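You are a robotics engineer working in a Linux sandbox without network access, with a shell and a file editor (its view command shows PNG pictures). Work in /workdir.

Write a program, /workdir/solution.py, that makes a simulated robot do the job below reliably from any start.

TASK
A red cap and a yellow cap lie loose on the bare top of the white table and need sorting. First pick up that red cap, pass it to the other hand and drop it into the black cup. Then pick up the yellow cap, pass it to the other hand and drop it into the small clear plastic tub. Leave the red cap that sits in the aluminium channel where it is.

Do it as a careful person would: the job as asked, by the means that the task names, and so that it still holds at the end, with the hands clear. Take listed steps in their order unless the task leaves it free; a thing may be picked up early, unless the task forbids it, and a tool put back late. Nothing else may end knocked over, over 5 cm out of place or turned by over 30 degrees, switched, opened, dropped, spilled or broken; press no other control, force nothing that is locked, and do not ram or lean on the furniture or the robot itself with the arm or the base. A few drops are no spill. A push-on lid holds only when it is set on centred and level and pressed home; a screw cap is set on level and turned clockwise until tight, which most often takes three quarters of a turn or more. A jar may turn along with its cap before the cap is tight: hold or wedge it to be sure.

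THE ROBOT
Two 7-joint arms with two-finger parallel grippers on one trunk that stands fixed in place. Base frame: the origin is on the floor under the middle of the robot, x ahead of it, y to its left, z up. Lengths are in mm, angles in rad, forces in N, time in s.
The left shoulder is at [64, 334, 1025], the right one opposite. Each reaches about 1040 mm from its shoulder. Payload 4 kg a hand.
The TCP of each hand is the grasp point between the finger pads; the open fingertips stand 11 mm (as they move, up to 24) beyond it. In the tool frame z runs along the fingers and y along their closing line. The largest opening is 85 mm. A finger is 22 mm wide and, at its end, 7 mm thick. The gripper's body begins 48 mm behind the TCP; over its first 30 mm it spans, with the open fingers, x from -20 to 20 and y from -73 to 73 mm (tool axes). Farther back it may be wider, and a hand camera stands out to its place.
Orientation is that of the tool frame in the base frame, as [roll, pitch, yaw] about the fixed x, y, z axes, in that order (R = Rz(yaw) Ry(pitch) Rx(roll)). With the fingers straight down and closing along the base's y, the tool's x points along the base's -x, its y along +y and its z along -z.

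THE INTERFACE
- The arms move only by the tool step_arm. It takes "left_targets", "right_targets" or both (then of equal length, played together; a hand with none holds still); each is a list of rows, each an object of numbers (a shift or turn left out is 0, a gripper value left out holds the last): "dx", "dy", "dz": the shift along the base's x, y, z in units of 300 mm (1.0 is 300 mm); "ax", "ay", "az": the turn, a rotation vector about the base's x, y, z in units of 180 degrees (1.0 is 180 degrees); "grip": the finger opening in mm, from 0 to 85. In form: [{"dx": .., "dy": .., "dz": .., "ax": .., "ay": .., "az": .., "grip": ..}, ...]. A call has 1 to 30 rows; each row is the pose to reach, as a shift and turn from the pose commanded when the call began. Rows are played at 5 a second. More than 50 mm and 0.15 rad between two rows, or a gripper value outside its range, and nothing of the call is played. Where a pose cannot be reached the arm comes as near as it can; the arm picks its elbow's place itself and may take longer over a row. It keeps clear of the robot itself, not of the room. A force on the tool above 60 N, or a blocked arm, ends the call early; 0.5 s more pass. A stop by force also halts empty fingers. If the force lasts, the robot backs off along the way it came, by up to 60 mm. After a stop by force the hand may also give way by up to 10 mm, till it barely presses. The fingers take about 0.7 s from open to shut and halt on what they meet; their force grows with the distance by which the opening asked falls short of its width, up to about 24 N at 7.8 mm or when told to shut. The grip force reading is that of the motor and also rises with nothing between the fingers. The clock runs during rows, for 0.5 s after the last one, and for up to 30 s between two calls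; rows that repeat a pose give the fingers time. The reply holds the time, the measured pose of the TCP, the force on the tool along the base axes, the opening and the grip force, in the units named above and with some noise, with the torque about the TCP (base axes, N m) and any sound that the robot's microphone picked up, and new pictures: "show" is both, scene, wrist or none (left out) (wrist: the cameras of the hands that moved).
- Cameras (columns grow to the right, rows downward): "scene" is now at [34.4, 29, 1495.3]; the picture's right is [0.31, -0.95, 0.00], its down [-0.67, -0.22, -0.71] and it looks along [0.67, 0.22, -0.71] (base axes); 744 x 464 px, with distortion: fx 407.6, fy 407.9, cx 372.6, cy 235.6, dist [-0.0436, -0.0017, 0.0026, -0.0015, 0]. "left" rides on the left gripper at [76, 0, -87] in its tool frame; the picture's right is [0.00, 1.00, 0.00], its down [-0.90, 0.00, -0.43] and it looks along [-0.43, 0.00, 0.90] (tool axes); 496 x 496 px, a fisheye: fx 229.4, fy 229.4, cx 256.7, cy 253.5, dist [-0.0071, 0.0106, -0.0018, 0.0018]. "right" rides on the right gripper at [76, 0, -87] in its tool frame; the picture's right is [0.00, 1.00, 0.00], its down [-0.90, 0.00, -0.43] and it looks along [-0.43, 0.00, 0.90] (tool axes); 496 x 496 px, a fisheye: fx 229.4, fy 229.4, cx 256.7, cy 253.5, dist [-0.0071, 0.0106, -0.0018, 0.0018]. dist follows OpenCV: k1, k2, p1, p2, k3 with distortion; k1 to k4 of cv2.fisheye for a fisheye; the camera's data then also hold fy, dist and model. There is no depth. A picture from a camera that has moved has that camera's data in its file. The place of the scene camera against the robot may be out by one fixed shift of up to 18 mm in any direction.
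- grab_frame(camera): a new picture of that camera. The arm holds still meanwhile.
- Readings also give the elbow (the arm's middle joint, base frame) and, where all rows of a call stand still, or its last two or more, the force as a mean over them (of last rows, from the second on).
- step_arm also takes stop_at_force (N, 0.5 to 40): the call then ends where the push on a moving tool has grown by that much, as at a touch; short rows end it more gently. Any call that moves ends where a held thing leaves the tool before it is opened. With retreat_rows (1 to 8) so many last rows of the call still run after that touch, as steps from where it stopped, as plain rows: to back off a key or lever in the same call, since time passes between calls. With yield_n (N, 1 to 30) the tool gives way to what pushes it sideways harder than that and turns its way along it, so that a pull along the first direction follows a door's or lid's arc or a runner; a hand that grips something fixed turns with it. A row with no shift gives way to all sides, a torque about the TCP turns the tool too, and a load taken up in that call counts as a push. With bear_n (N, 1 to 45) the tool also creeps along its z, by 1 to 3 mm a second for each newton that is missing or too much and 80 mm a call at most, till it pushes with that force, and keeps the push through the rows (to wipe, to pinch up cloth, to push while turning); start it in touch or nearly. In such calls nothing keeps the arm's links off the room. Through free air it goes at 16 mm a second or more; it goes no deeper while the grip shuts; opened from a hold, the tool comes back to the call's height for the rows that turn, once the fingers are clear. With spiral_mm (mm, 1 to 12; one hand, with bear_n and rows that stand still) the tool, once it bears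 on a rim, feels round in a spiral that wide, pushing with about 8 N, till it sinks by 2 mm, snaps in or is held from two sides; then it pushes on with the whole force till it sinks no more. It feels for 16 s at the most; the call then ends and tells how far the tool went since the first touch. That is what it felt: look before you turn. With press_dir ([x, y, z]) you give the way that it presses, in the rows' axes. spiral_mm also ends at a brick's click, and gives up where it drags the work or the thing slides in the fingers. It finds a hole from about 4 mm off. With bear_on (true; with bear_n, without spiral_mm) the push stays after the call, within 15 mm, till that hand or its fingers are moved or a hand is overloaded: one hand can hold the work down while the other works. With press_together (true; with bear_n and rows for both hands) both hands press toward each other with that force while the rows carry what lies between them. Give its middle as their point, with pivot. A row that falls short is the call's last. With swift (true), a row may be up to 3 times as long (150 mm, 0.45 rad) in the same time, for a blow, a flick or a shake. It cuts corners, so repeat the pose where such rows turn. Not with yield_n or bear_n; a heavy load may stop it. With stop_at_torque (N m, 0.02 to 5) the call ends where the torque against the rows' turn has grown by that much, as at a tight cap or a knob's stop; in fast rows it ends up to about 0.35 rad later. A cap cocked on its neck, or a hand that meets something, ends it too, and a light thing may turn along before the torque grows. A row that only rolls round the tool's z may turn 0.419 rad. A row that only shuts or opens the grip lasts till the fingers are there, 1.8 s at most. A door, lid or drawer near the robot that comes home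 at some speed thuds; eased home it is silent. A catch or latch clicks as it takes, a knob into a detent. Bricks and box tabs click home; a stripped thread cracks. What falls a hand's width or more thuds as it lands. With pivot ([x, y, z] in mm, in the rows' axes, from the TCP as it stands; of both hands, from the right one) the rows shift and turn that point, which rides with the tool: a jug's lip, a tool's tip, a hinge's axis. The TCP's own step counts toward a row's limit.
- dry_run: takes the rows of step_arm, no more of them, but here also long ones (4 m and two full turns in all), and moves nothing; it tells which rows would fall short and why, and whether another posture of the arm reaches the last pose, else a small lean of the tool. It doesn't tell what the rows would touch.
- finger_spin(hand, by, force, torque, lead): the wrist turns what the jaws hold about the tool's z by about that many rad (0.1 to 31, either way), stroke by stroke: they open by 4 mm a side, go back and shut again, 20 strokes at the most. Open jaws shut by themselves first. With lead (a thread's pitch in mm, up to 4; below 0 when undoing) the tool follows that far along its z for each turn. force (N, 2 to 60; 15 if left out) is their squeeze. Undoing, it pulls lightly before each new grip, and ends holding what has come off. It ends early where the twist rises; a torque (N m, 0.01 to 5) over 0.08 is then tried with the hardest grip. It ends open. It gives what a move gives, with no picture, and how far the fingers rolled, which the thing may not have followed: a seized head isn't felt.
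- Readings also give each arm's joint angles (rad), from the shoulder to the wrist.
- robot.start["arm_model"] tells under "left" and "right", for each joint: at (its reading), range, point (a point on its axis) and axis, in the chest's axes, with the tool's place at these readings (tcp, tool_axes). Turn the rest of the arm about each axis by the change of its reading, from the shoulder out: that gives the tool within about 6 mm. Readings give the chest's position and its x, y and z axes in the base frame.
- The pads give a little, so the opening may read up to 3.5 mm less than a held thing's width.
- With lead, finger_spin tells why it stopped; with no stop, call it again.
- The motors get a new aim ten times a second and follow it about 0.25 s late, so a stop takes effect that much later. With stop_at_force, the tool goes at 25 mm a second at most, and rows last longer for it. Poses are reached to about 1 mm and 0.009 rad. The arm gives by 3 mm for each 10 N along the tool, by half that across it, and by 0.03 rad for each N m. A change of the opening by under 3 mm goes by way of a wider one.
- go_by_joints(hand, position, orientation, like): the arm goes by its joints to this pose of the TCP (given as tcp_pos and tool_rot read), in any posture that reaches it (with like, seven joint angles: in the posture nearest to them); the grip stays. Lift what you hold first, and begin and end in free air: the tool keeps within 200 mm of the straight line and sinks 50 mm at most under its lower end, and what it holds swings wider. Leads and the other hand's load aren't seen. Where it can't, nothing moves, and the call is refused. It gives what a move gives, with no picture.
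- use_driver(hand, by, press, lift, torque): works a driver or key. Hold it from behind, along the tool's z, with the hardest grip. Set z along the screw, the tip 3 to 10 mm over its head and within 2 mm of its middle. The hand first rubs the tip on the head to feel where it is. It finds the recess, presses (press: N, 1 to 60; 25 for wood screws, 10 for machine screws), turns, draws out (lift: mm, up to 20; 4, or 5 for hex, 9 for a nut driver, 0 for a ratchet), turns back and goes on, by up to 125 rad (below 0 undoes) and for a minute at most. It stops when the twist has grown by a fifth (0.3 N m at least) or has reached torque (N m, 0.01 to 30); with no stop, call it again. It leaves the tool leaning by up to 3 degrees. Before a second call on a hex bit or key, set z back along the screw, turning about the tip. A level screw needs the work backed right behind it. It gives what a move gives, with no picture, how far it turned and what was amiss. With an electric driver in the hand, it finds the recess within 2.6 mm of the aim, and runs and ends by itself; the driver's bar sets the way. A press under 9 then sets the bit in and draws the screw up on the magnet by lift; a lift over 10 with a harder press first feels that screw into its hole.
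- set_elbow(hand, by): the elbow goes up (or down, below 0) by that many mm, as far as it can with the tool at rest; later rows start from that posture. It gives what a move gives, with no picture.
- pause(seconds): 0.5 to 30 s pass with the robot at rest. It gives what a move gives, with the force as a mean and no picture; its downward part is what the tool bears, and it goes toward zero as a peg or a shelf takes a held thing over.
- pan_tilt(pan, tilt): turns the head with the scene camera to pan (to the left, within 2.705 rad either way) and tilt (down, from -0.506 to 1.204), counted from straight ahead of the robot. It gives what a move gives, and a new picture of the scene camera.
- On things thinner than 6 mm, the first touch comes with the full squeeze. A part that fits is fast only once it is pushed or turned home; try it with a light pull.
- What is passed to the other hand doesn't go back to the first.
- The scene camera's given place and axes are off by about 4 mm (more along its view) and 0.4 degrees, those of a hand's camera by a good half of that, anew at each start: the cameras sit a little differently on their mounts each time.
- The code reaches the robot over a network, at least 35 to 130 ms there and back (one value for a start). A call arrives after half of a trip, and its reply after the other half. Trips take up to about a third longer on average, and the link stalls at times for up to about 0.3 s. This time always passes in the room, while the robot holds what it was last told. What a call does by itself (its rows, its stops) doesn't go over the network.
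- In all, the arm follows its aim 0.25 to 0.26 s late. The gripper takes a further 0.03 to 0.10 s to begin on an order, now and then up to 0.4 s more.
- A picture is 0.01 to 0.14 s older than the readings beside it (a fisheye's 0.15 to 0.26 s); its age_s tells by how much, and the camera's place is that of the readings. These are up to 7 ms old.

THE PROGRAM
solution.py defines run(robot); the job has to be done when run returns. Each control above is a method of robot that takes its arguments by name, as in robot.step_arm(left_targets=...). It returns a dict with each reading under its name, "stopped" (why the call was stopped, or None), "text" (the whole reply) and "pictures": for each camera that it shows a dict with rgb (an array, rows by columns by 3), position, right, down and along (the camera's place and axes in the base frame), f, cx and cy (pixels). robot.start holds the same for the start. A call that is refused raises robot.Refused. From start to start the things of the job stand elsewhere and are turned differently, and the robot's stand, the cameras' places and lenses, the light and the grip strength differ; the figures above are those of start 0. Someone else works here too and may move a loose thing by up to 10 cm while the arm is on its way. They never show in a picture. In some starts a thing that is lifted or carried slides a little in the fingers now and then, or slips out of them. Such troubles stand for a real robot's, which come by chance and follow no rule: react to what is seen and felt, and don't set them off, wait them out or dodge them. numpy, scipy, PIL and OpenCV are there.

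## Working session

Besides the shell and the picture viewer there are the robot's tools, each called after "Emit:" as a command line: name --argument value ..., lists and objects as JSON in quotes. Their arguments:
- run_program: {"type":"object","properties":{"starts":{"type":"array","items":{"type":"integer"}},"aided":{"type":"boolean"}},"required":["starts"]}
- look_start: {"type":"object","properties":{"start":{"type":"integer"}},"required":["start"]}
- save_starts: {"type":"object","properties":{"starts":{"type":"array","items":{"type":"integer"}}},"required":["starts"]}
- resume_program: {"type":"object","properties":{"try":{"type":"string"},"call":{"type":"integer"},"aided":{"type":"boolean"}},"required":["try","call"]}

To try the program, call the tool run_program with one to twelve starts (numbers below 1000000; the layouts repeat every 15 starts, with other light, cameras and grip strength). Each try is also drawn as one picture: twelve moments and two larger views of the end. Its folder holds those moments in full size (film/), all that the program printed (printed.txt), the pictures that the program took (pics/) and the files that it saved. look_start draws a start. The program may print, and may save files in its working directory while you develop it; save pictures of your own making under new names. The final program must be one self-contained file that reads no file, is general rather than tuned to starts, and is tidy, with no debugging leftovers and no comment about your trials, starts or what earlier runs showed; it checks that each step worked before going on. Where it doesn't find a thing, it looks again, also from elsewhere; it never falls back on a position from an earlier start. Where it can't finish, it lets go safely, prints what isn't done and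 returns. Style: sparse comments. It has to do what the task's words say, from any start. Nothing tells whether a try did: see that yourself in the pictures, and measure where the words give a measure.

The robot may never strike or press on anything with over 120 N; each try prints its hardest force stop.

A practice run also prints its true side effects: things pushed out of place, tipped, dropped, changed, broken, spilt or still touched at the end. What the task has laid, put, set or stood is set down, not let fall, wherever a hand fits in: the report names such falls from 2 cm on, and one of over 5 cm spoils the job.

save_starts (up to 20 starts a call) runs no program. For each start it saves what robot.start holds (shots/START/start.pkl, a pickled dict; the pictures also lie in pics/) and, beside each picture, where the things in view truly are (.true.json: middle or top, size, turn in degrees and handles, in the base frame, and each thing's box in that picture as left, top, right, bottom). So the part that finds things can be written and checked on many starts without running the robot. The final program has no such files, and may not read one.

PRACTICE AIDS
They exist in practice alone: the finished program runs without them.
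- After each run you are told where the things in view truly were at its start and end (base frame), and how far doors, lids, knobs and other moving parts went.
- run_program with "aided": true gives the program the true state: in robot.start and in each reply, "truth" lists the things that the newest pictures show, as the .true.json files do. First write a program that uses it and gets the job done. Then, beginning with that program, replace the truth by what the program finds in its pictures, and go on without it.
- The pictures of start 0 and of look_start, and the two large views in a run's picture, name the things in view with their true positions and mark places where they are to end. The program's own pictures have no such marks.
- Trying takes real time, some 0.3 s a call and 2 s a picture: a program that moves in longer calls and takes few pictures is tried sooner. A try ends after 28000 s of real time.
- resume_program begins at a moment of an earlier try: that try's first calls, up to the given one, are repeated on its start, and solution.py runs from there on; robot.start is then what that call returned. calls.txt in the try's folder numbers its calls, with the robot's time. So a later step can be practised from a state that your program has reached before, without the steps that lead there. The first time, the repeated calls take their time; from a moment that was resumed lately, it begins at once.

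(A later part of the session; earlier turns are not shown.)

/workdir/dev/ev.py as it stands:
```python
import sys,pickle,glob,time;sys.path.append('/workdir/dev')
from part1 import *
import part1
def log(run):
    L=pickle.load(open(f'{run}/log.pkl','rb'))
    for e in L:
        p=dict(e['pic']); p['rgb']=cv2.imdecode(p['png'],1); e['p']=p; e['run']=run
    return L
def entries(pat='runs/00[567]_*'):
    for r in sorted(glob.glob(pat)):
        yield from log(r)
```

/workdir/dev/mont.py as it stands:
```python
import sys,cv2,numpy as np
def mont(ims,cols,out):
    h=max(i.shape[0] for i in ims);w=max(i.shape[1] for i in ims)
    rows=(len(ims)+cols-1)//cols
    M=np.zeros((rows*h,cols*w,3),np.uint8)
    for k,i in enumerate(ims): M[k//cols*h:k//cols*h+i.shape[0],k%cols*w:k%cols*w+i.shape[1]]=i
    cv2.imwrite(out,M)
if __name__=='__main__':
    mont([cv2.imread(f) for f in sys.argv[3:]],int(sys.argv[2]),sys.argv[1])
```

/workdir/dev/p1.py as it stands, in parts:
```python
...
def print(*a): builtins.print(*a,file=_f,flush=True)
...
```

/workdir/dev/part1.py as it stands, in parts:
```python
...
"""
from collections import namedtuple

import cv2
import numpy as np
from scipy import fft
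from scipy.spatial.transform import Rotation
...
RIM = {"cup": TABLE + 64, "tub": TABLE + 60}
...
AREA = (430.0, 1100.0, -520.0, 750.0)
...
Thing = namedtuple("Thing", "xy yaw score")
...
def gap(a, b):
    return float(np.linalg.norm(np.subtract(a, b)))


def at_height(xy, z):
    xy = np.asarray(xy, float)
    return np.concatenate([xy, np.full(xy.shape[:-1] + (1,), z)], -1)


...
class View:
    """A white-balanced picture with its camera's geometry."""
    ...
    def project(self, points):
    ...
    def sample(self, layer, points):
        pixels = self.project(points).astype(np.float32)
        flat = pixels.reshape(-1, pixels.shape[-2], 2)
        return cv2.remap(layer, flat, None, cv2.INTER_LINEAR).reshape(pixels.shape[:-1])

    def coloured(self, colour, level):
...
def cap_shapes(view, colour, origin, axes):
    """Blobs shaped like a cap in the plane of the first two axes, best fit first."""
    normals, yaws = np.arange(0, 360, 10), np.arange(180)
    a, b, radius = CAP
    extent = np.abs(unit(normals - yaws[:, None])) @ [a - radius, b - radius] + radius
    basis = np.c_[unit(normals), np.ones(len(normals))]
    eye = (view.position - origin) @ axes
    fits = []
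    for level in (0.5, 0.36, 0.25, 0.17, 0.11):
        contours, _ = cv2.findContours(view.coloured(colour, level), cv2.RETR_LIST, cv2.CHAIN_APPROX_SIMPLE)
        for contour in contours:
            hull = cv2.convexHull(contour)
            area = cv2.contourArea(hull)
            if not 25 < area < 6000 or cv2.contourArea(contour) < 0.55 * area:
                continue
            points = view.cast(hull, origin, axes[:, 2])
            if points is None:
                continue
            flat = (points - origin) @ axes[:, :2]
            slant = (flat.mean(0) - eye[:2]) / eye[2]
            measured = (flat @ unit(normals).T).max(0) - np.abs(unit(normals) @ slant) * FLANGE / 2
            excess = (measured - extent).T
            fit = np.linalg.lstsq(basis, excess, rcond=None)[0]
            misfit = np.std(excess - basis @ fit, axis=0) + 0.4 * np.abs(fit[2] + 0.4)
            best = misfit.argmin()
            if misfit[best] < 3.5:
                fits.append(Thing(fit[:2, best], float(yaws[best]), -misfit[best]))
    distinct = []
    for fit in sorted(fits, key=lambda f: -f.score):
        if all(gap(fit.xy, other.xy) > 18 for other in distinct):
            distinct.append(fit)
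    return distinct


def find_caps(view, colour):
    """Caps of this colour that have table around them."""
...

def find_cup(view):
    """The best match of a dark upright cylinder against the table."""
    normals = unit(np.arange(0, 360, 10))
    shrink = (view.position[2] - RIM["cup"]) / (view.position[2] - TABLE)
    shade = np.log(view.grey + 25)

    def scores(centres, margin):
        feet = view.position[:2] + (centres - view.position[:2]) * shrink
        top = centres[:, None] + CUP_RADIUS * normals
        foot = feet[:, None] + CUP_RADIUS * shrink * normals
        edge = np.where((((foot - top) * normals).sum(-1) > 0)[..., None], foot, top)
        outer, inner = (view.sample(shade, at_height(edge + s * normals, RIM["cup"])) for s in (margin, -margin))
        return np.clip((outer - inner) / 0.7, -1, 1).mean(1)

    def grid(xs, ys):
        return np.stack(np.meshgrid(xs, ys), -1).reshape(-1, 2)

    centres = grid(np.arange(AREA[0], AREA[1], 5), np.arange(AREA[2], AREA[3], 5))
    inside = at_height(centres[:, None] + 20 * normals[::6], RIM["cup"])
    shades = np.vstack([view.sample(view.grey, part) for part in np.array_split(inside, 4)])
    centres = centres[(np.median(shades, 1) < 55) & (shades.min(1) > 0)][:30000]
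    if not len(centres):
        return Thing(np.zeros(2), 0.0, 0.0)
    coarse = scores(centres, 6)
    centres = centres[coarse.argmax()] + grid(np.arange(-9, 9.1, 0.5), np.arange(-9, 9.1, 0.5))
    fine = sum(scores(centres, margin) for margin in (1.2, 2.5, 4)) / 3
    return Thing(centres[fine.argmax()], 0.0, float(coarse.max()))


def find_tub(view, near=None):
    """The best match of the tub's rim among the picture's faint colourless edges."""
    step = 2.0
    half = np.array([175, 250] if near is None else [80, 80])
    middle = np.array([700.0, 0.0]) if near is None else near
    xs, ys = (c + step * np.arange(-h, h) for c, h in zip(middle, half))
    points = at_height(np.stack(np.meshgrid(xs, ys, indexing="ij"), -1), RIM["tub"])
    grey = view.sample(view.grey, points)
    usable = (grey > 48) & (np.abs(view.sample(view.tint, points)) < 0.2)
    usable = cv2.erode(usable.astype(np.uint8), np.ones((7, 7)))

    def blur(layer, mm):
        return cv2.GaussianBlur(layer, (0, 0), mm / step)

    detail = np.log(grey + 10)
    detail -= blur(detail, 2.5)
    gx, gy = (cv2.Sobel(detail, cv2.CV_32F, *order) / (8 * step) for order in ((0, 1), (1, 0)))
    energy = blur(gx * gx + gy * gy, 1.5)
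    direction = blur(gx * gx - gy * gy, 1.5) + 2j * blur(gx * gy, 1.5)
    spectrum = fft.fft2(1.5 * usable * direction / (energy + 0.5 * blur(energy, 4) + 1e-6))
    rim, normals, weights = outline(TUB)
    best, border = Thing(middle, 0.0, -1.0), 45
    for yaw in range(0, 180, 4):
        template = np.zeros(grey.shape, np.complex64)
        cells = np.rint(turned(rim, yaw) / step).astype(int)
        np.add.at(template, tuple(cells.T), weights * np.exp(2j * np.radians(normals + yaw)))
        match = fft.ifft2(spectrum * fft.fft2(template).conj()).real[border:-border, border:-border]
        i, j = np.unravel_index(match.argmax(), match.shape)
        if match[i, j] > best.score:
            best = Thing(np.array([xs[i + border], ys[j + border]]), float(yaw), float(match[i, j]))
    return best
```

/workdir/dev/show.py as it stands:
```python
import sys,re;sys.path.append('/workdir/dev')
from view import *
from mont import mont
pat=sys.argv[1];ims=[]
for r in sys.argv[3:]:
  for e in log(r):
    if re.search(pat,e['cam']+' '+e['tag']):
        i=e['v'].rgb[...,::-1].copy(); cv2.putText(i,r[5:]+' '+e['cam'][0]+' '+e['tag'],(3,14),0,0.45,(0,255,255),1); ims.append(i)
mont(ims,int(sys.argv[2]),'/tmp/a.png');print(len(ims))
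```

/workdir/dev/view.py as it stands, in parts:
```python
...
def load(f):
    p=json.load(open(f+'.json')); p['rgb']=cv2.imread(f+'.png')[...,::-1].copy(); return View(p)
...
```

```bash
cd /workdir && python3 - <<'E'
import re,collections,numpy as np
D=collections.defaultdict(list)
for l in open('/tmp/cont.txt'):
    if not l.startswith('tub'): continue
    m=re.match(r'tub (\S+) (\S+) (.*?) \[(.*)\] (\S+) (\S+) (\S+)',l)
    e=np.linalg.norm([float(x) for x in m[4].split()])
    D[m[2],m[3]].append((m[1][4:],round(e),float(m[5]),int(m[6]),float(m[7])))
for k,v in D.items():
    print(k); print('  err',[x[1] for x in v]);print('  sc',[x[2] for x in v]);print('  yaw',[x[3] for x in v], 'time',max(x[4] for x in v))
E
python3 dev/show.py 'right check' 6 runs/006_start{0,2,3,4,5,6} runs/007_start{8,9,10}
```

```text
('right', 'check spare parts box')
  err [1, 1, 4, 4, 3, 6, 5, 2, 6, 3, 2, 1, 1, 3]
  sc [0.83, 0.87, 0.92, 0.69, 0.84, 0.75, 0.92, 0.69, 0.76, 0.71, 0.82, 0.97, 0.92, 0.87]
  yaw [-1, 3, 0, -1, 1, 2, -2, -2, 4, 0, 0, -2, -2, -2] time 0.16
('right', 'out spare parts box')
  err [4, 4, 4, 4, 5, 4, 3, 2, 6, 7, 2, 5, 3, 4]
  sc [0.61, 0.73, 0.65, 0.61, 0.55, 0.58, 0.79, 0.58, 0.67, 0.47, 0.68, 0.79, 0.79, 0.6]
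  yaw [3, -1, 0, -1, 1, 2, -2, 2, 4, 0, 0, 2, -2, -2] time 0.14
('right', 'over spare parts box')
  err [1, 2, 2, 4, 4, 2, 4, 2, 6, 4, 2, 5, 2, 1]
  sc [0.74, 0.94, 0.93, 0.82, 0.88, 0.7, 1.01, 0.8, 0.85, 0.73, 0.9, 1.0, 0.99, 0.91]
  yaw [-1, -1, 0, -1, 1, 2, -2, -2, 4, 0, 0, -2, -2, 2] time 0.16
('right', 'rim spare parts box')
  err [5, 4, 5, 4, 5, 4, 4, 2, 4, 5, 4, 2, 2, 3]
  sc [0.61, 0.71, 0.65, 0.58, 0.63, 0.58, 0.77, 0.63, 0.66, 0.47, 0.68, 0.82, 0.75, 0.63]
  yaw [-1, -1, 0, -1, 1, 2, -2, -2, 0, 0, 0, -2, -2, 2] time 0.22
('right', 'survey')
  err [1, 5, 2, 2, 4, 45, 9, 7, 7, 2, 4, 4, 2, 3, 4, 5, 3, 63, 4, 5, 4, 6, 2, 63, 5, 7, 9, 3, 2, 7]
  sc [0.84, 0.8, 0.86, 0.78, 0.79, 0.29, 0.73, 0.56, 0.98, 0.9, 0.85, 0.54, 0.85, 1.02, 0.88, 0.85, 0.6, 0.27, 0.9, 0.87, 0.84, 0.49, 0.7, 0.29, 1.0, 0.46, 0.82, 0.89, 0.98, 0.39]
  yaw [-1, -1, -1, -1, 0, 72, 3, -1, 1, 1, 6, -2, 2, 2, 1, 1, 2, 74, 0, 0, 0, 0, 0, 4, -2, -2, -2, 2, -2, -2] time 0.18
('scene', 'before')
  err [1, 5, 7, 7, 13, 13, 11, 14, 10, 10, 17, 16, 21, 21, 18, 4, 2, 19, 21, 14, 14, 15, 15, 1, 1, 9, 11, 27, 27]
  sc [0.76, 0.79, 0.86, 0.86, 0.79, 0.78, 0.73, 0.78, 0.79, 0.8, 0.84, 0.88, 0.62, 0.62, 0.76, 0.64, 0.63, 0.87, 0.88, 0.85, 0.83, 0.87, 0.83, 0.83, 0.8, 0.69, 0.75, 0.75, 0.78]
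  yaw [3, -1, 3, 3, 0, 0, -1, -1, 1, 1, -2, -2, -2, -2, 1, 2, 2, 4, 4, 0, 0, 0, 0, -2, -2, -2, 2, -2, -2] time 1.2
('scene', 'end')
  err [1, 7, 13, 14, 10, 16, 25, 4, 21, 12, 15, 1, 11, 27]
  sc [0.75, 0.88, 0.71, 0.78, 0.78, 0.85, 0.65, 0.62, 0.83, 0.84, 0.81, 0.75, 0.76, 0.73]
  yaw [3, 3, 0, -1, 1, -2, 2, -2, 4, 0, 0, -2, 2, -2] time 1.23
('scene', 'survey')
  err [5, 7, 13, 11, 10, 17, 21, 18, 7, 18, 14, 15, 1, 9, 27]
  sc [0.75, 0.86, 0.76, 0.73, 0.75, 0.83, 0.63, 0.75, 0.63, 0.86, 0.83, 0.91, 0.82, 0.68, 0.75]
  yaw [-1, 3, 0, -1, -3, -2, -2, 1, 2, 4, 0, 0, -2, -6, -2] time 2.71
18
```

View /tmp/a.png

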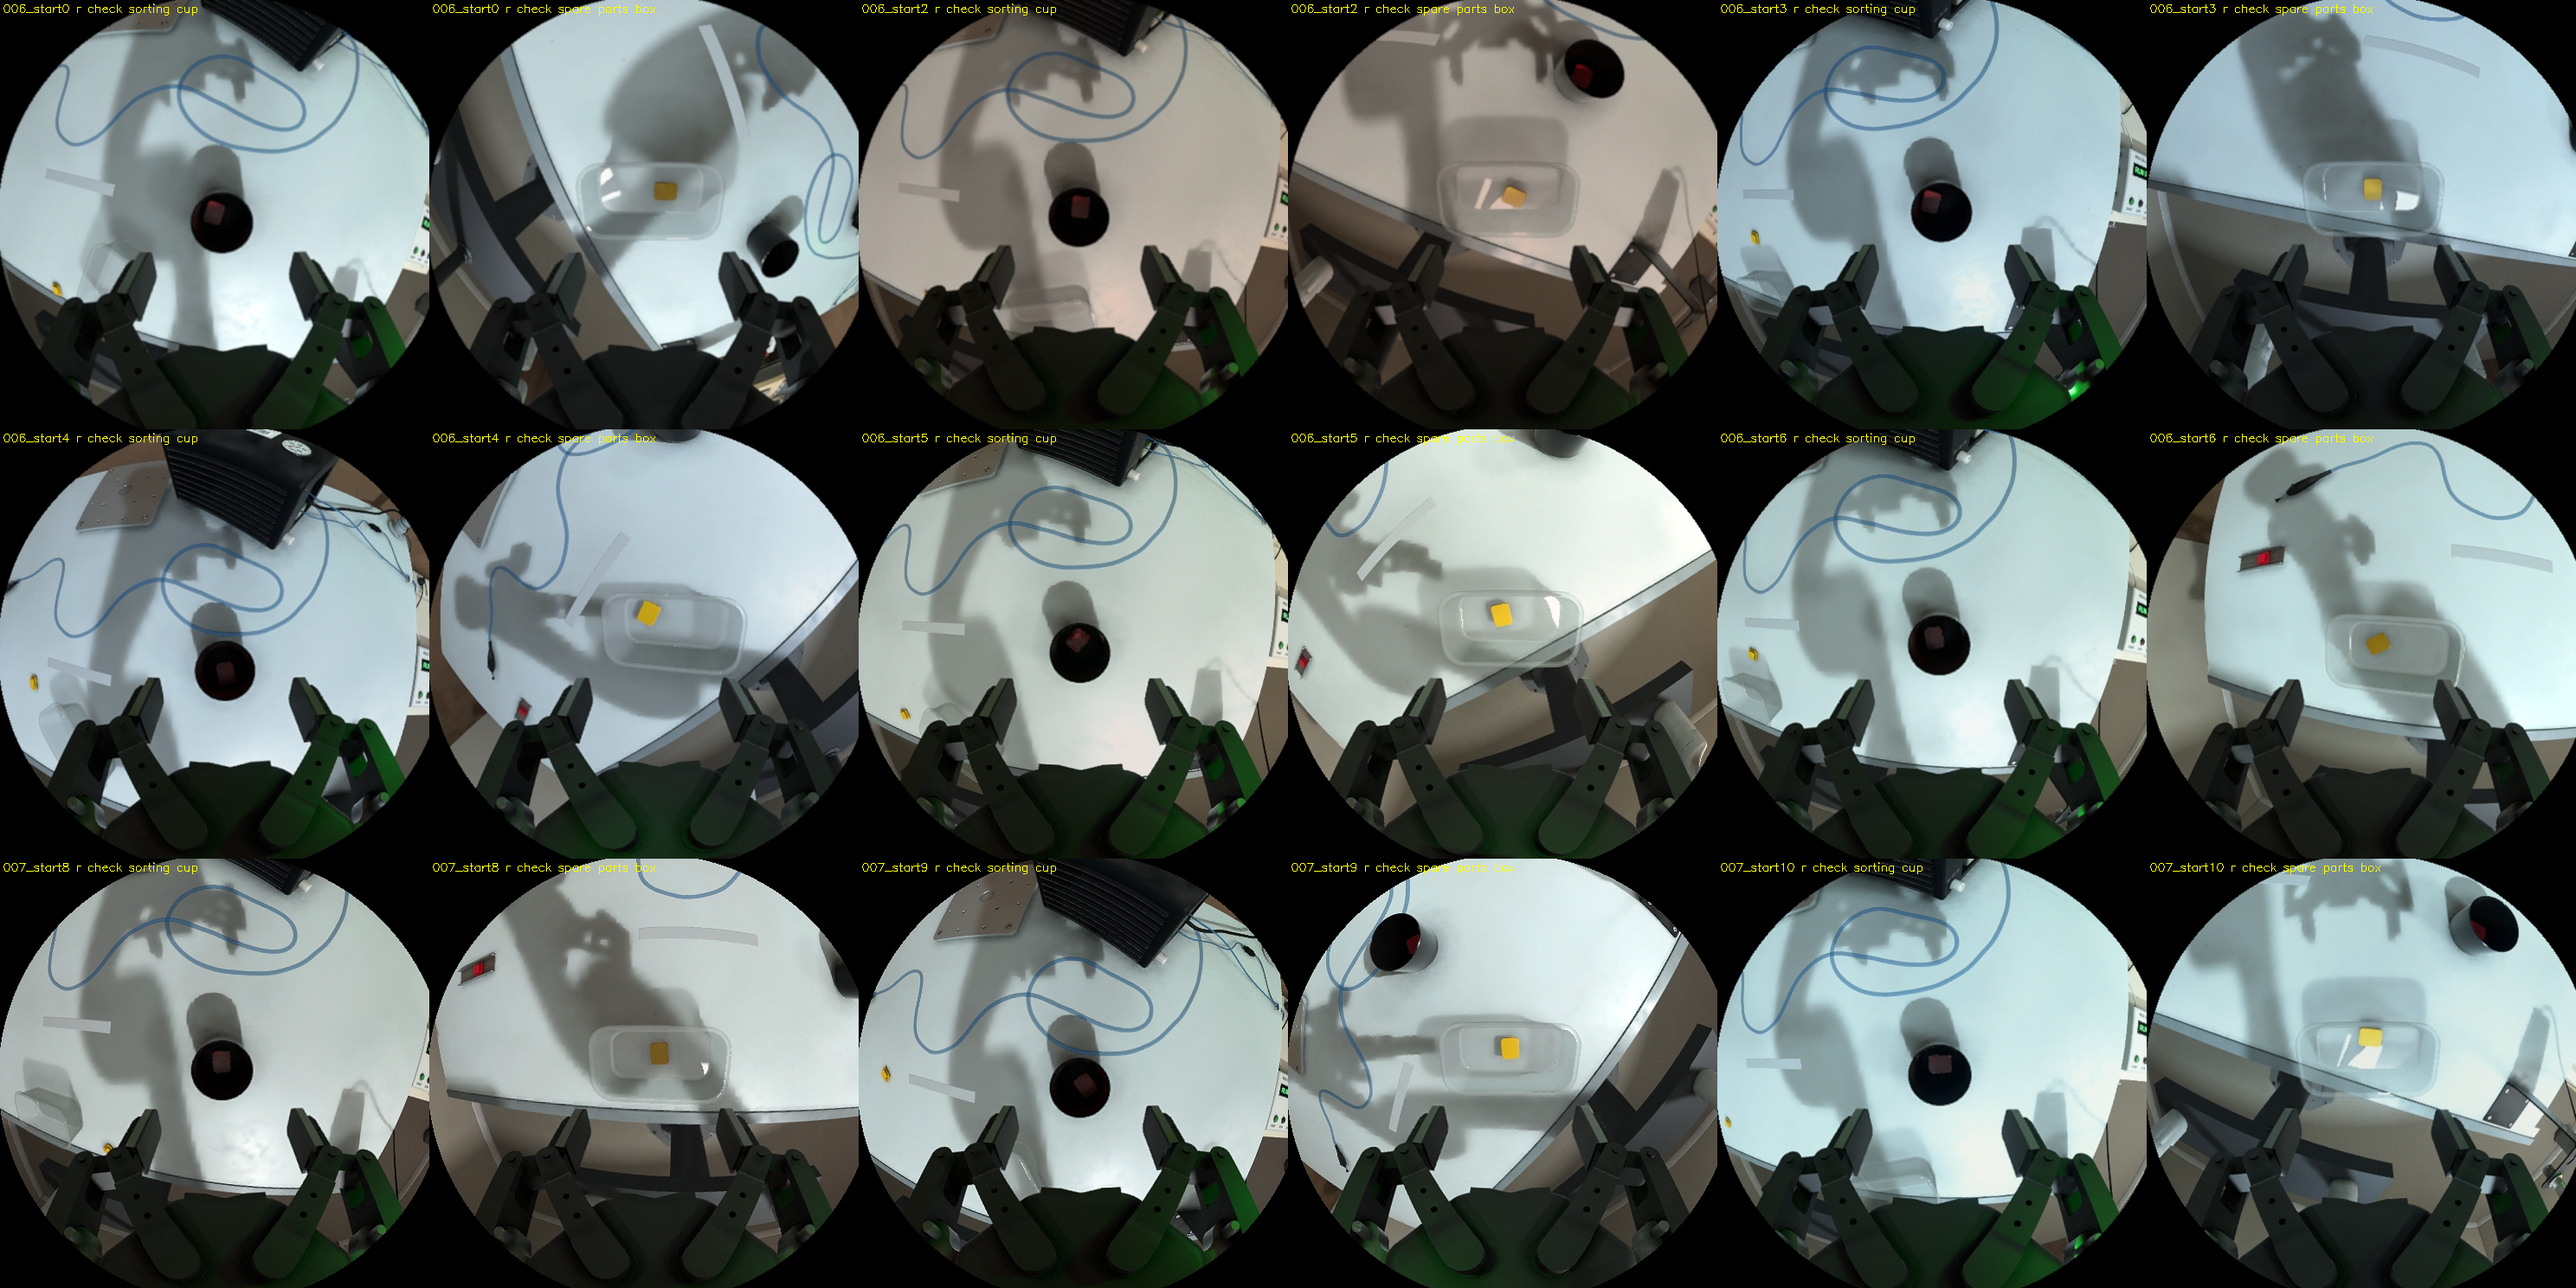

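```bash
cd /workdir && cat > /tmp/t.py <<'E'
import sys;sys.path.append('/workdir/dev')
from ev import *
for e in entries():
    if e['cam']=='right' and e['tag'] in('over sorting cup','check sorting cup'):
        v=View(e['p']); c=find_cup(v)
        g=np.stack(np.meshgrid(np.arange(-28,29.),np.arange(-28,29.)),-1).reshape(-1,2); g=g[np.linalg.norm(g,axis=1)<28]
        P=at_height(c.xy+g,RIM['cup'])
        t=v.sample(v.tint,P); gr=v.sample(v.grey,P); h=v.sample(v.hue,P)
        print(e['run'][5:],e['tag'][:5],'grey',np.percentile(gr,[50,90,96]).round(),'tint',np.percentile(t,[50,90,96]).round(2),[int(((t>l)&(gr>m)&(h<.3)).sum()) for l,m in((.11,15),(.17,15),(.17,20),(.25,15))])
E
python3 /tmp/t.py; python3 dev/show.py '(left meet|right meet|right near|right in |right taken) ?(red|yel)' 5 runs/006_start{0,3}
```

```text
005_start1 over  grey [ 26.  97. 113.] tint [0.4  0.51 0.56] [1437, 1434, 1292, 1426]
005_start1 check grey [ 2. 27. 42.] tint [0.05 0.45 0.56] [510, 502, 436, 500]
006_start0 over  grey [2. 5. 5.] tint [-0.    0.03  0.05] [0, 0, 0, 0]
006_start0 check grey [ 3. 37. 41.] tint [0.   0.26 0.35] [473, 463, 438, 236]
006_start2 over  grey [2. 4. 5.] tint [0.03 0.08 0.1 ] [0, 0, 0, 0]
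006_start2 check grey [ 2. 37. 40.] tint [0.07 0.32 0.4 ] [476, 476, 448, 449]
006_start3 over  grey [2. 6. 7.] tint [-0.04 -0.01  0.01] [0, 0, 0, 0]
006_start3 check grey [ 4. 32. 43.] tint [-0.12  0.26  0.36] [407, 386, 369, 227]
006_start4 over  grey [3. 5. 6.] tint [0.01 0.04 0.05] [0, 0, 0, 0]
006_start4 check grey [ 3. 24. 28.] tint [0.07 0.33 0.36] [341, 341, 286, 328]
006_start5 over  grey [3. 6. 7.] tint [0.01 0.05 0.06] [0, 0, 0, 0]
006_start5 check grey [ 3. 32. 39.] tint [0.02 0.31 0.42] [437, 431, 396, 377]
006_start6 over  grey [2. 6. 6.] tint [0.   0.03 0.04] [0, 0, 0, 0]
006_start6 check grey [ 5. 35. 41.] tint [0.1  0.25 0.29] [453, 397, 369, 115]
007_start10 over  grey [5. 8. 9.] tint [-0.21 -0.15 -0.14] [0, 0, 0, 0]
007_start10 check grey [ 9. 41. 43.] tint [-0.29  0.17  0.22] [425, 234, 234, 21]
007_start11 over  grey [3. 5. 6.] tint [-0.01  0.02  0.03] [0, 0, 0, 0]
007_start11 check grey [ 2. 30. 32.] tint [0.05 0.31 0.36] [472, 472, 440, 423]
007_start12 over  grey [3. 6. 7.] tint [0.03 0.07 0.08] [0, 0, 0, 0]
007_start12 check grey [ 4. 20. 28.] tint [0.11 0.38 0.41] [311, 310, 238, 298]
007_start13 over  grey [2. 6. 7.] tint [-0.04 -0.01  0.01] [0, 0, 0, 0]
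007_start13 check grey [ 5. 24. 41.] tint [-0.05  0.2   0.26] [331, 288, 244, 50]
007_start14 over  grey [3. 6. 6.] tint [-0.01  0.02  0.03] [0, 0, 0, 0]
007_start14 check grey [ 2. 32. 39.] tint [0.02 0.37 0.55] [507, 502, 469, 450]
007_start8 over  grey [2. 5. 6.] tint [0.02 0.05 0.07] [0, 0, 0, 0]
007_start8 check grey [ 2. 40. 44.] tint [0.13 0.25 0.28] [465, 457, 435, 199]
007_start9 over  grey [2. 5. 5.] tint [0.02 0.05 0.07] [0, 0, 0, 0]
007_start9 check grey [ 2. 25. 31.] tint [0.07 0.34 0.38] [343, 343, 301, 335]
20
```

View /tmp/a.png

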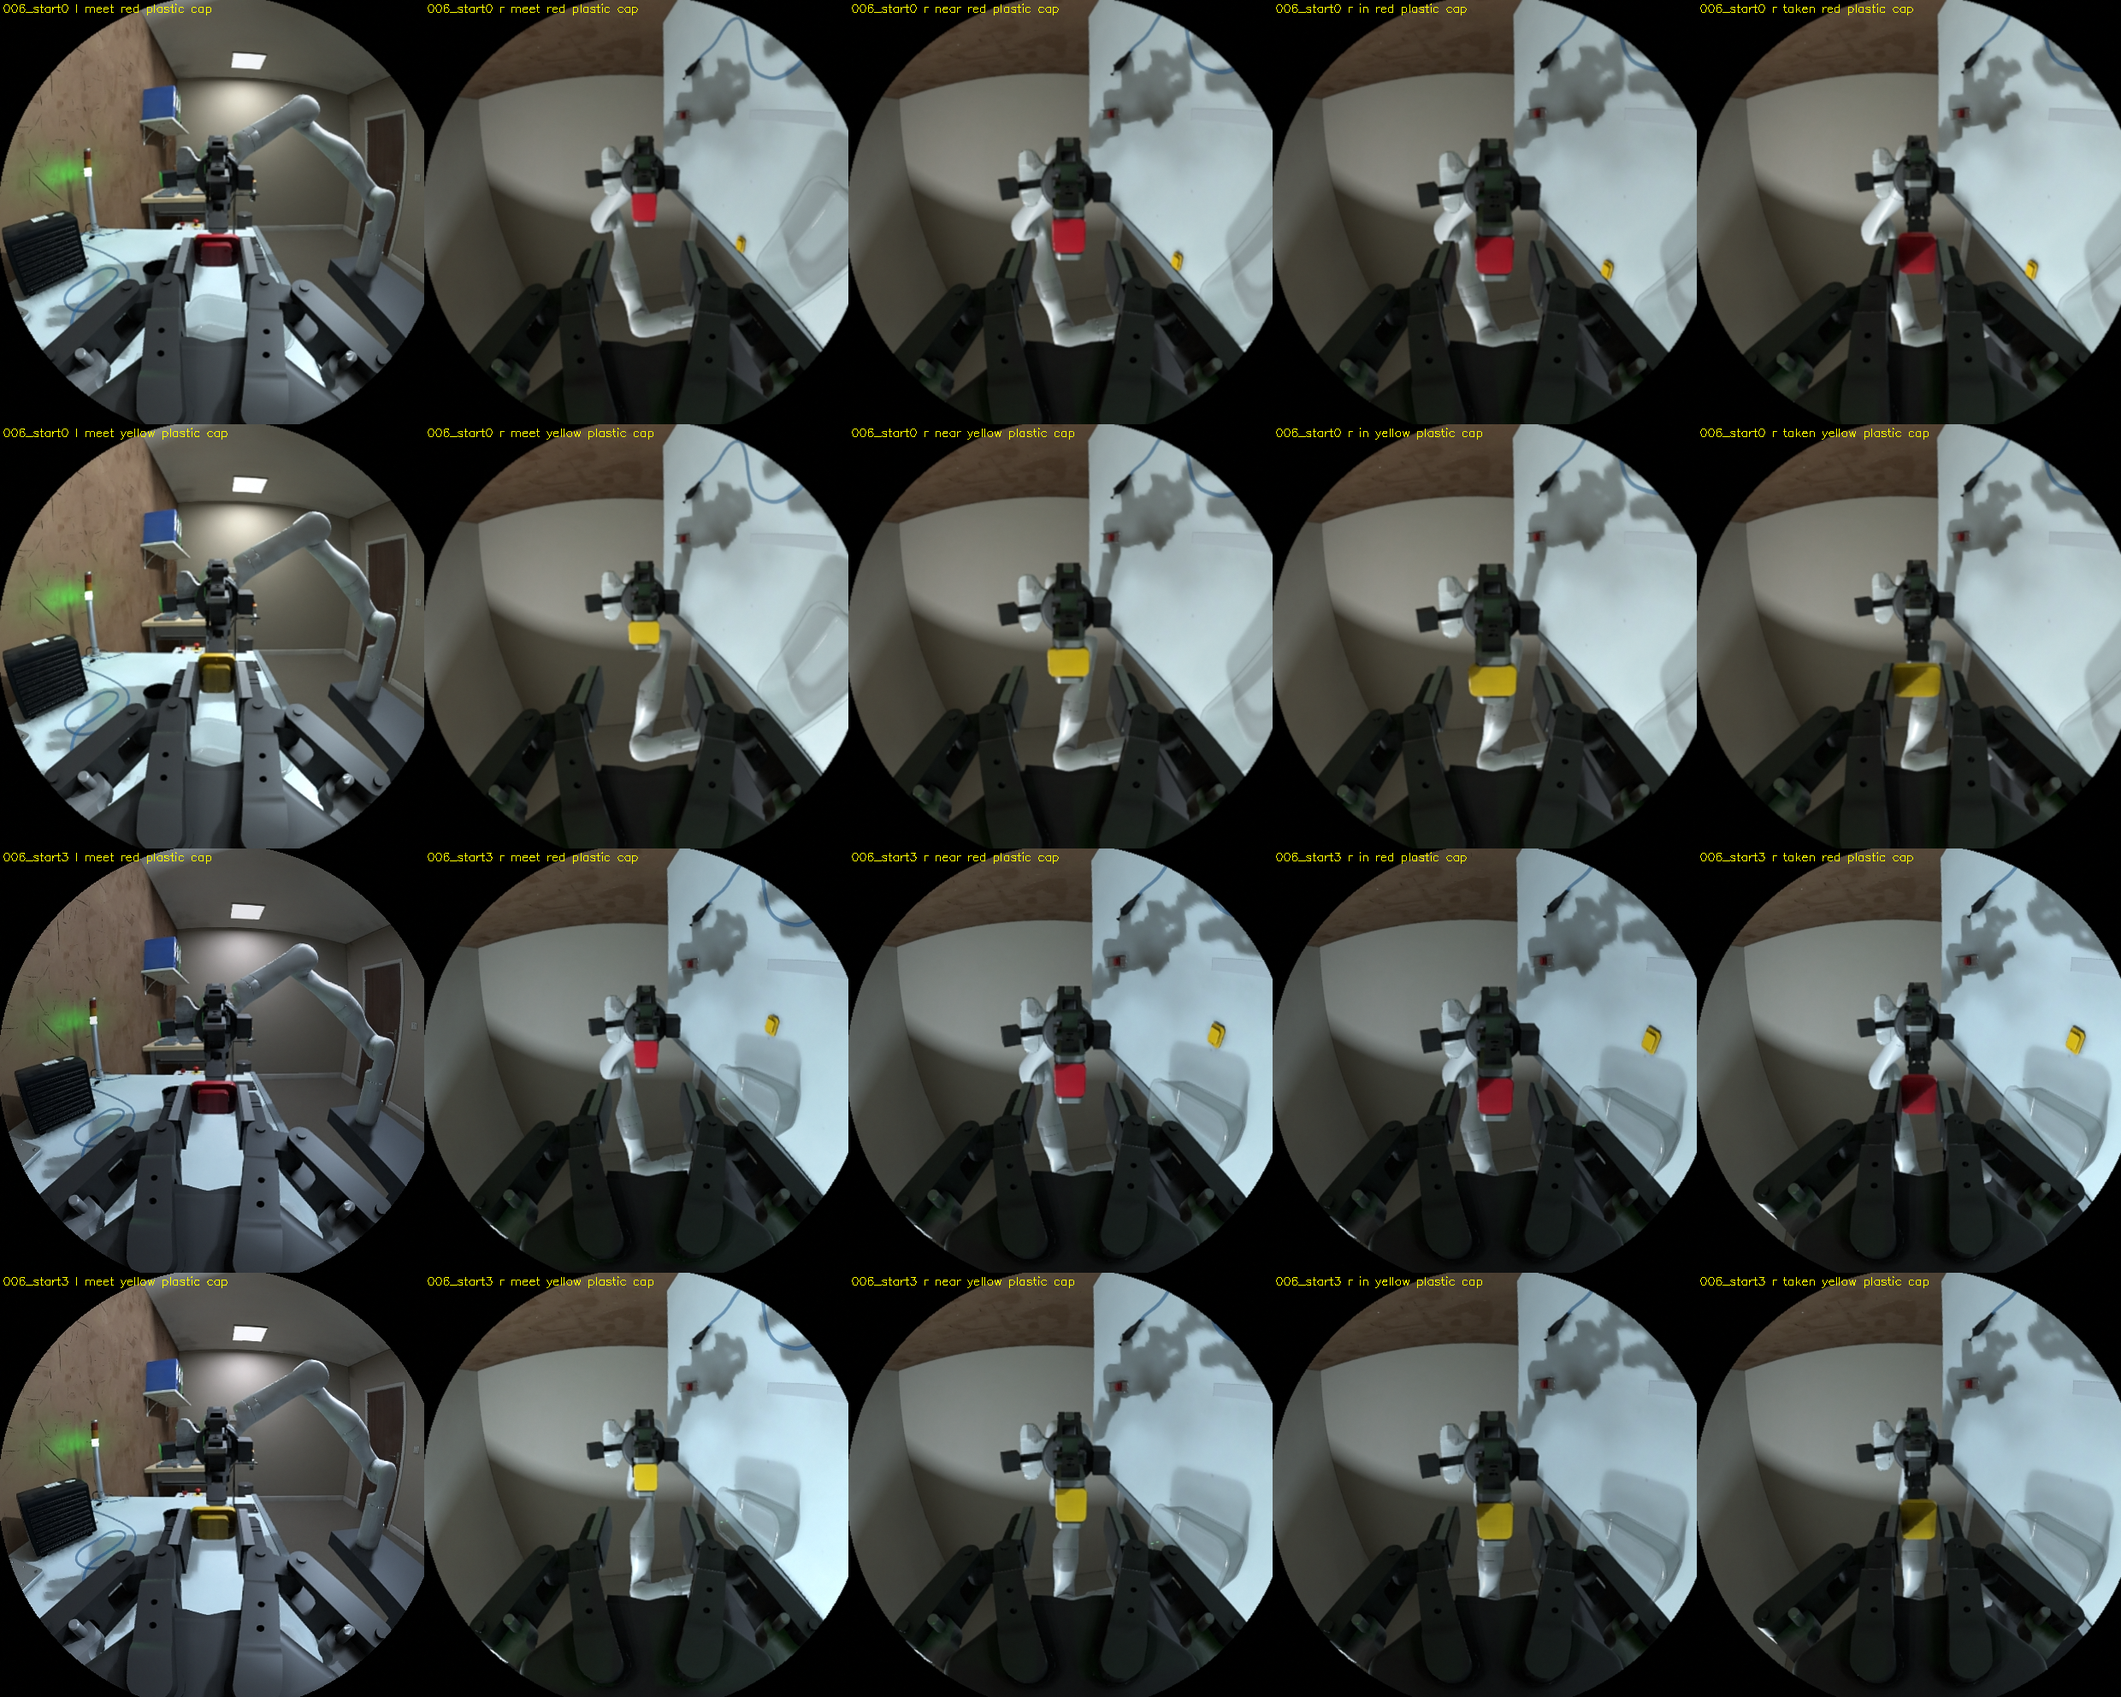

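```bash
cd /workdir && python3 - <<'E'
import pickle,glob,numpy as np
f=sorted(glob.glob('shots/*/start.pkl'))[0]
s=pickle.load(open(f,'rb'))
m=s['arm_model']
for h in ('left','right'):
    print(h, m[h].keys() if isinstance(m[h],dict) else type(m[h]))
    for k,v in m[h].items():
        if isinstance(v,list) and isinstance(v[0],dict):
            for j in v: print('  ',j)
        else: print('  ',k,v)
E
tail -32 runs/006_start7/log.txt | cut -c1-220; ls runs/006_start7
```

```text
left dict_keys(['at', 'range', 'point', 'axis', 'slides', 'tcp', 'tool_axes'])
   at [0.78435, -0.02967, 0.29636, 1.35071, 0.0089, 1.81933, 2.65587]
   range [[-3.05433, 3.05433], [-2.19911, 2.19911], [-3.05433, 3.05433], [0.03491, 2.53073], [-3.05433, 3.05433], [-2.04204, 2.04204], [-3.05433, 3.05433]]
   point [[60.0, 330.0, -128.4], [63.8, 333.8, 0.0], [63.9, 342.7, 210.3], [56.5, 341.5, 420.6], [232.1, 241.5, 471.9], [322.8, 193.4, 498.0], [322.7, 193.3, 330.5]]
   axis [[0.0, 0.0, -1.0], [0.7063, 0.7079, 0.0], [-0.021, 0.021, 0.9996], [0.469, 0.8832, -0.0087], [0.8571, -0.4527, 0.2459], [0.467, 0.8842, 0.0], [0.0, 0.0, -1.0]]
   slides [False, False, False, False, False, False, False]
   tcp [322.7, 193.3, 188.5]
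   tool_axes [[-1.0, 0.0003, 0.0], [0.0003, 1.0, 0.0], [0.0, 0.0, -1.0]]
right dict_keys(['at', 'range', 'point', 'axis', 'slides', 'tcp', 'tool_axes'])
   at [0.61558, 0.18902, -0.05952, 1.19817, 0.01117, 1.75458, 2.46912]
   range [[-3.05433, 3.05433], [-2.19911, 2.19911], [-3.05433, 3.05433], [0.03491, 2.53073], [-3.05433, 3.05433], [-2.04204, 2.04204], [-3.05433, 3.05433]]
   point [[60.0, -330.0, -128.4], [63.1, -334.4, 0.0], [99.1, -316.8, 206.6], [127.3, -289.0, 413.3], [283.7, -156.4, 451.5], [365.1, -91.5, 470.9], [365.0, -91.3, 303.5]]
   axis [[0.0, 0.0, 1.0], [-0.5774, 0.8164, 0.0], [-0.1534, -0.1085, -0.9822], [-0.6241, 0.7812, 0.0112], [-0.7694, -0.612, -0.183], [-0.6226, 0.7826, 0.0001], [-0.0001, -0.0002, 1.0]]
   slides [False, False, False, False, False, False, False]
   tcp [365.0, -91.3, 161.4]
   tool_axes [[-1.0, 0.0005, -0.0001], [0.0005, 1.0, 0.0002], [0.0001, 0.0002, -1.0]]
touch l [706.2, 274.1, 871.9] err [0.0, 0.0, 0.0] 0.0 F [0.0, -1.1, 0.7] w 44.2 [0.1, 1.0, -0.0, 0.9, 0.0, 1.3, -0.1] el [406.0, 312.0, 1265.0] stopped in row 11 (left hand): the force on the tool changed by as much as w
touch height 850.1274864012944
back l [706.5, 272.9, 874.0] err [0.3, -1.2, 0.4] 0.1 F [0.0, 0.4, 0.6] w 44.2 [0.1, 1.0, -0.0, 0.9, 0.0, 1.3, -0.1] el [403.0, 310.0, 1265.0] 
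close l [706.4, 274.0, 874.1] err [0.2, -0.1, 0.5] 0.0 F [0.6, 0.1, 0.5] w 29.8 [0.1, 1.0, -0.0, 0.9, 0.0, 1.3, -0.1] el [404.0, 310.0, 1263.0] 
lift l [706.8, 273.6, 898.5] err [0.6, -0.5, -0.1] 0.0 F [0.5, -1.3, 0.2] w 29.8 [0.1, 0.9, -0.0, 0.8, 0.0, 1.4, -0.1] el [400.0, 314.0, 1267.0] 
lift2 l [708.3, 272.8, 982.3] err [1.3, -1.2, -0.7] 0.2 F [0.2, 0.9, -1.0] w 29.8 [0.1, 0.9, -0.0, 0.6, 0.0, 1.6, -0.1] el [396.0, 308.0, 1276.0] 
clock: 55.8
left_tcp_pos: [641.1, 103.2, 1054.9]
left_tool_rot: [0.023, -1.394, 1.55]
left_contact_force: [0.1, -0.5, 0.3]
left_mean force: [-0.33, -0.21, -0.28]
left_moment: [-0.01, 0.01, 0.0]
left_gripper_width: 0.0
left_grasp_force: 29.3
left_joint angles: [-0.641, 1.504, -1.335, 1.286, -0.48, 1.014, 1.93]
left_elbow: [389.0, 590.2, 1063.2]
right_tcp_pos: [638.6, -11.6, 1076.4]
right_tool_rot: [-1.745, 0.0, -0.002]
right_contact_force: [0.4, -0.1, 0.6]
right_mean force: [0.73, 1.04, 0.06]
right_moment: [-0.01, 0.01, 0.0]
right_gripper_width: 48.5
right_grasp_force: 0.1
right_joint angles: [-0.159, 0.883, -0.353, 1.297, -1.227, 1.272, 0.529]
right_elbow: [378.6, -384.9, 1293.4]
left joints allow a turn about the tool's z of: [2.094, -5.411]
right joints allow a turn about the tool's z of: [3.491, -2.618]
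chest position: [-0.1, -0.0, 1024.8]
chest axes: [[1.0, 0.0, 0.0], [0.0, 1.0, 0.0], [0.0, 0.0, 1.0]]
head pan, tilt: [0.0, 0.798]
heard: thud
stopped in row 20 (left hand): the held thing left the tool; the commanded pose is now the measured one
calls.txt
film
film.png
log.pkl
log.txt
pics
printed.txt
solution.py
```

```bash
cd /workdir && python3 - <<'E'
s=open('dev/part1.py').read()
s=s.replace('''from collections import namedtuple
''','''from collections import namedtuple
from itertools import product
''')
s=s.replace('''    for level in (0.5, 0.36, 0.25, 0.17, 0.11):
''','''    for level, tolerance in ((0.5, 3.5), (0.36, 3.0), (0.25, 1.8), (0.17, 1.3), (0.11, 1.1)):
''').replace("if misfit[best] < 3.5:","if misfit[best] < tolerance:")
s=s.replace('''def find_cup(view):
''','''def find_cup(view, near=None, radius=0.0):
''').replace('''    centres = grid(np.arange(AREA[0], AREA[1], 5), np.arange(AREA[2], AREA[3], 5))
    inside = at_height(centres[:, None] + 20 * normals[::6], RIM["cup"])
    shades = np.vstack([view.sample(view.grey, part) for part in np.array_split(inside, 4)])
    centres = centres[(np.median(shades, 1) < 55) & (shades.min(1) > 0)][:30000]
''','''    centres = grid(np.arange(AREA[0], AREA[1], 5), np.arange(AREA[2], AREA[3], 5))
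    if near is not None:
        centres = centres[np.linalg.norm(centres - near, axis=1) < radius]
    inside = view.sample(view.grey, at_height(centres[:, None] + 20 * normals[::6], RIM["cup"]))
    centres = centres[(np.median(inside, 1) < 55) & (inside.min(1) > 0)]
''')
s=s.replace('''        pixels = self.project(points).astype(np.float32)
        flat = pixels.reshape(-1, pixels.shape[-2], 2)
        return cv2.remap(layer, flat, None, cv2.INTER_LINEAR).reshape(pixels.shape[:-1])
''','''        columns, rows = np.moveaxis(self.project(points), -1, 0)
        return ndimage.map_coordinates(layer, [rows, columns], order=1)
''').replace("from scipy import fft","from scipy import fft, ndimage")
s=s.replace('''def find_tub(view, near=None):''','''def find_tub(view, near=None, radius=0.0):''').replace('''    step = 2.0
    half = np.array([175, 250] if near is None else [80, 80])
''','''    step, border = 2.0, 45
    half = np.array([175, 250] if near is None else [border + int(radius / step)] * 2)
''').replace("    best, border = Thing(middle, 0.0, -1.0), 45\n","    best = Thing(middle, 0.0, -1.0)\n")
open('dev/part1.py','w').write(s)
E
cat > /tmp/t.py <<'E'
import sys;sys.path.append('/workdir/dev')
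from ev import *
for e in entries():
    T=e['truth']
    if e['cam']=='right' and e['tag'] in('rim sorting cup',):
        v=View(e['p']); tr=np.array(T['sorting cup']['centre'][:2]); c=find_cup(v,tr+[2,2],15)
        print(e['run'][5:],'cup rim',(c.xy-tr).round(1),round(c.score,2),'moved:',[round(find_cup(v,tr+d,15).score,2) for d in ([35,0],[-35,0],[0,35],[0,-35],[-70,0])])
    if (e['cam']=='scene' and e['tag']=='survey') or (e['cam']=='left' and e['tag'].split()[0] in('hover','pre0','pre')) or (e['cam']=='right' and e['tag']=='survey'):
        v=View(e['p'])
        for col in ('red','yellow'):
            if e['cam']=='left' and col not in e['tag']: continue
            tr=np.array(T[col+' plastic cap']['centre'][:2]); C=find_caps(v,col)
            if not any(gap(c.xy,tr)<45 for c in C) and e['cam']!='right': print('MISS',e['run'],e['cam'],e['tag'],col)
            for c in C:
                if gap(c.xy,tr)>45 and not (col=='red' and c.xy[1]>400 and 740<c.xy[0]<870): print('false',e['run'][5:],e['cam'],e['tag'],col,c.xy.round(),round(c.score,2))
E
time python3 /tmp/t.py; grep -h "^grasp\|drop lean" runs/00[67]*/log.txt | awk '{print $1,$(NF>4?5:3)}' | sort | uniq -c
```

```text
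005_start1 cup rim [2.  1.5] 0.77 moved: [0.53, -0.05, 0.24, 0.02, -0.32]
006_start0 cup rim [-6.  -2.5] 0.56 moved: [0.47, 0.01, 0.26, 0.14, 0.16]
006_start2 cup rim [-5.   2.5] 0.6 moved: [0.55, 0.0, 0.19, 0.0, 0.0]
006_start3 cup rim [-6.5 -1.5] 0.59 moved: [0.52, 0.0, 0.12, 0.0, 0.0]
006_start4 cup rim [ 1.5 -2. ] 0.79 moved: [0.49, 0.12, 0.19, 0.19, 0.23]
006_start5 cup rim [-2.5 -2. ] 0.64 moved: [0.57, 0.02, 0.2, 0.09, 0.0]
006_start6 cup rim [-9. -1.] 0.61 moved: [0.56, -0.13, 0.28, 0.0, 0.0]
007_start10 cup rim [-9.   1.5] 0.68 moved: [0.65, -0.0, 0.22, 0.0, 0.0]
007_start11 cup rim [5.5 1.5] 0.72 moved: [0.53, -0.18, 0.21, 0.0, 0.11]
007_start12 cup rim [1.5 2. ] 0.65 moved: [0.51, 0.0, 0.21, 0.0, 0.0]
007_start13 cup rim [6.5 0.5] 0.55 moved: [0.53, 0.27, 0.19, 0.0, 0.0]
007_start14 cup rim [5. 2.] 0.75 moved: [0.55, 0.06, 0.19, 0.0, -0.29]
007_start8 cup rim [6.5 0.5] 0.52 moved: [0.49, 0.25, 0.25, 0.0, -0.03]
007_start9 cup rim [1.5 0.5] 0.66 moved: [0.49, 0.04, 0.19, 0.0, 0.1]
     11 drop 0
      1 drop 10
      1 drop 14
      2 drop 16
      1 drop 18
      2 drop 2
      1 drop 20
      1 drop 22
      3 drop 4
      2 drop 6
      1 drop 8
     25 grasp 0
      2 grasp 2
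real	0m25.222s
user	0m16.331s
sys	0m7.536s
```

```bash
cd /workdir && python3 - <<'E'
import sys;sys.path.append('/workdir/dev')
from ev import *
for r in sorted(glob.glob('runs/00[567]_*')):
    L=pickle.load(open(r+'/log.pkl','rb')); last={}
    for i,e in enumerate(L):
        for n,t in e['truth'].items():
            if n in last and gap(last[n][:2],t['centre'][:2])>12 and (('cap' not in n) or abs(t['centre'][2]-last[n][2])<2 and t['centre'][2]<860) and not (n.startswith('red') and max(t['centre'][1],last[n][1])>425):
                print(r,n,last[n],t['centre'],'between',L[i-1]['cam'],L[i-1]['tag'],L[i-1]['st']['clock'],'and',e['cam'],e['tag'],e['st']['clock'])
            last[n]=t['centre']
E
```

```text
runs/006_start6 spare parts box [603.0, 128.0, 880.0] [615.0, 216.0, 880.0] between left hover yellow plastic cap 90.7 and left pre0 yellow plastic cap 92.2
```

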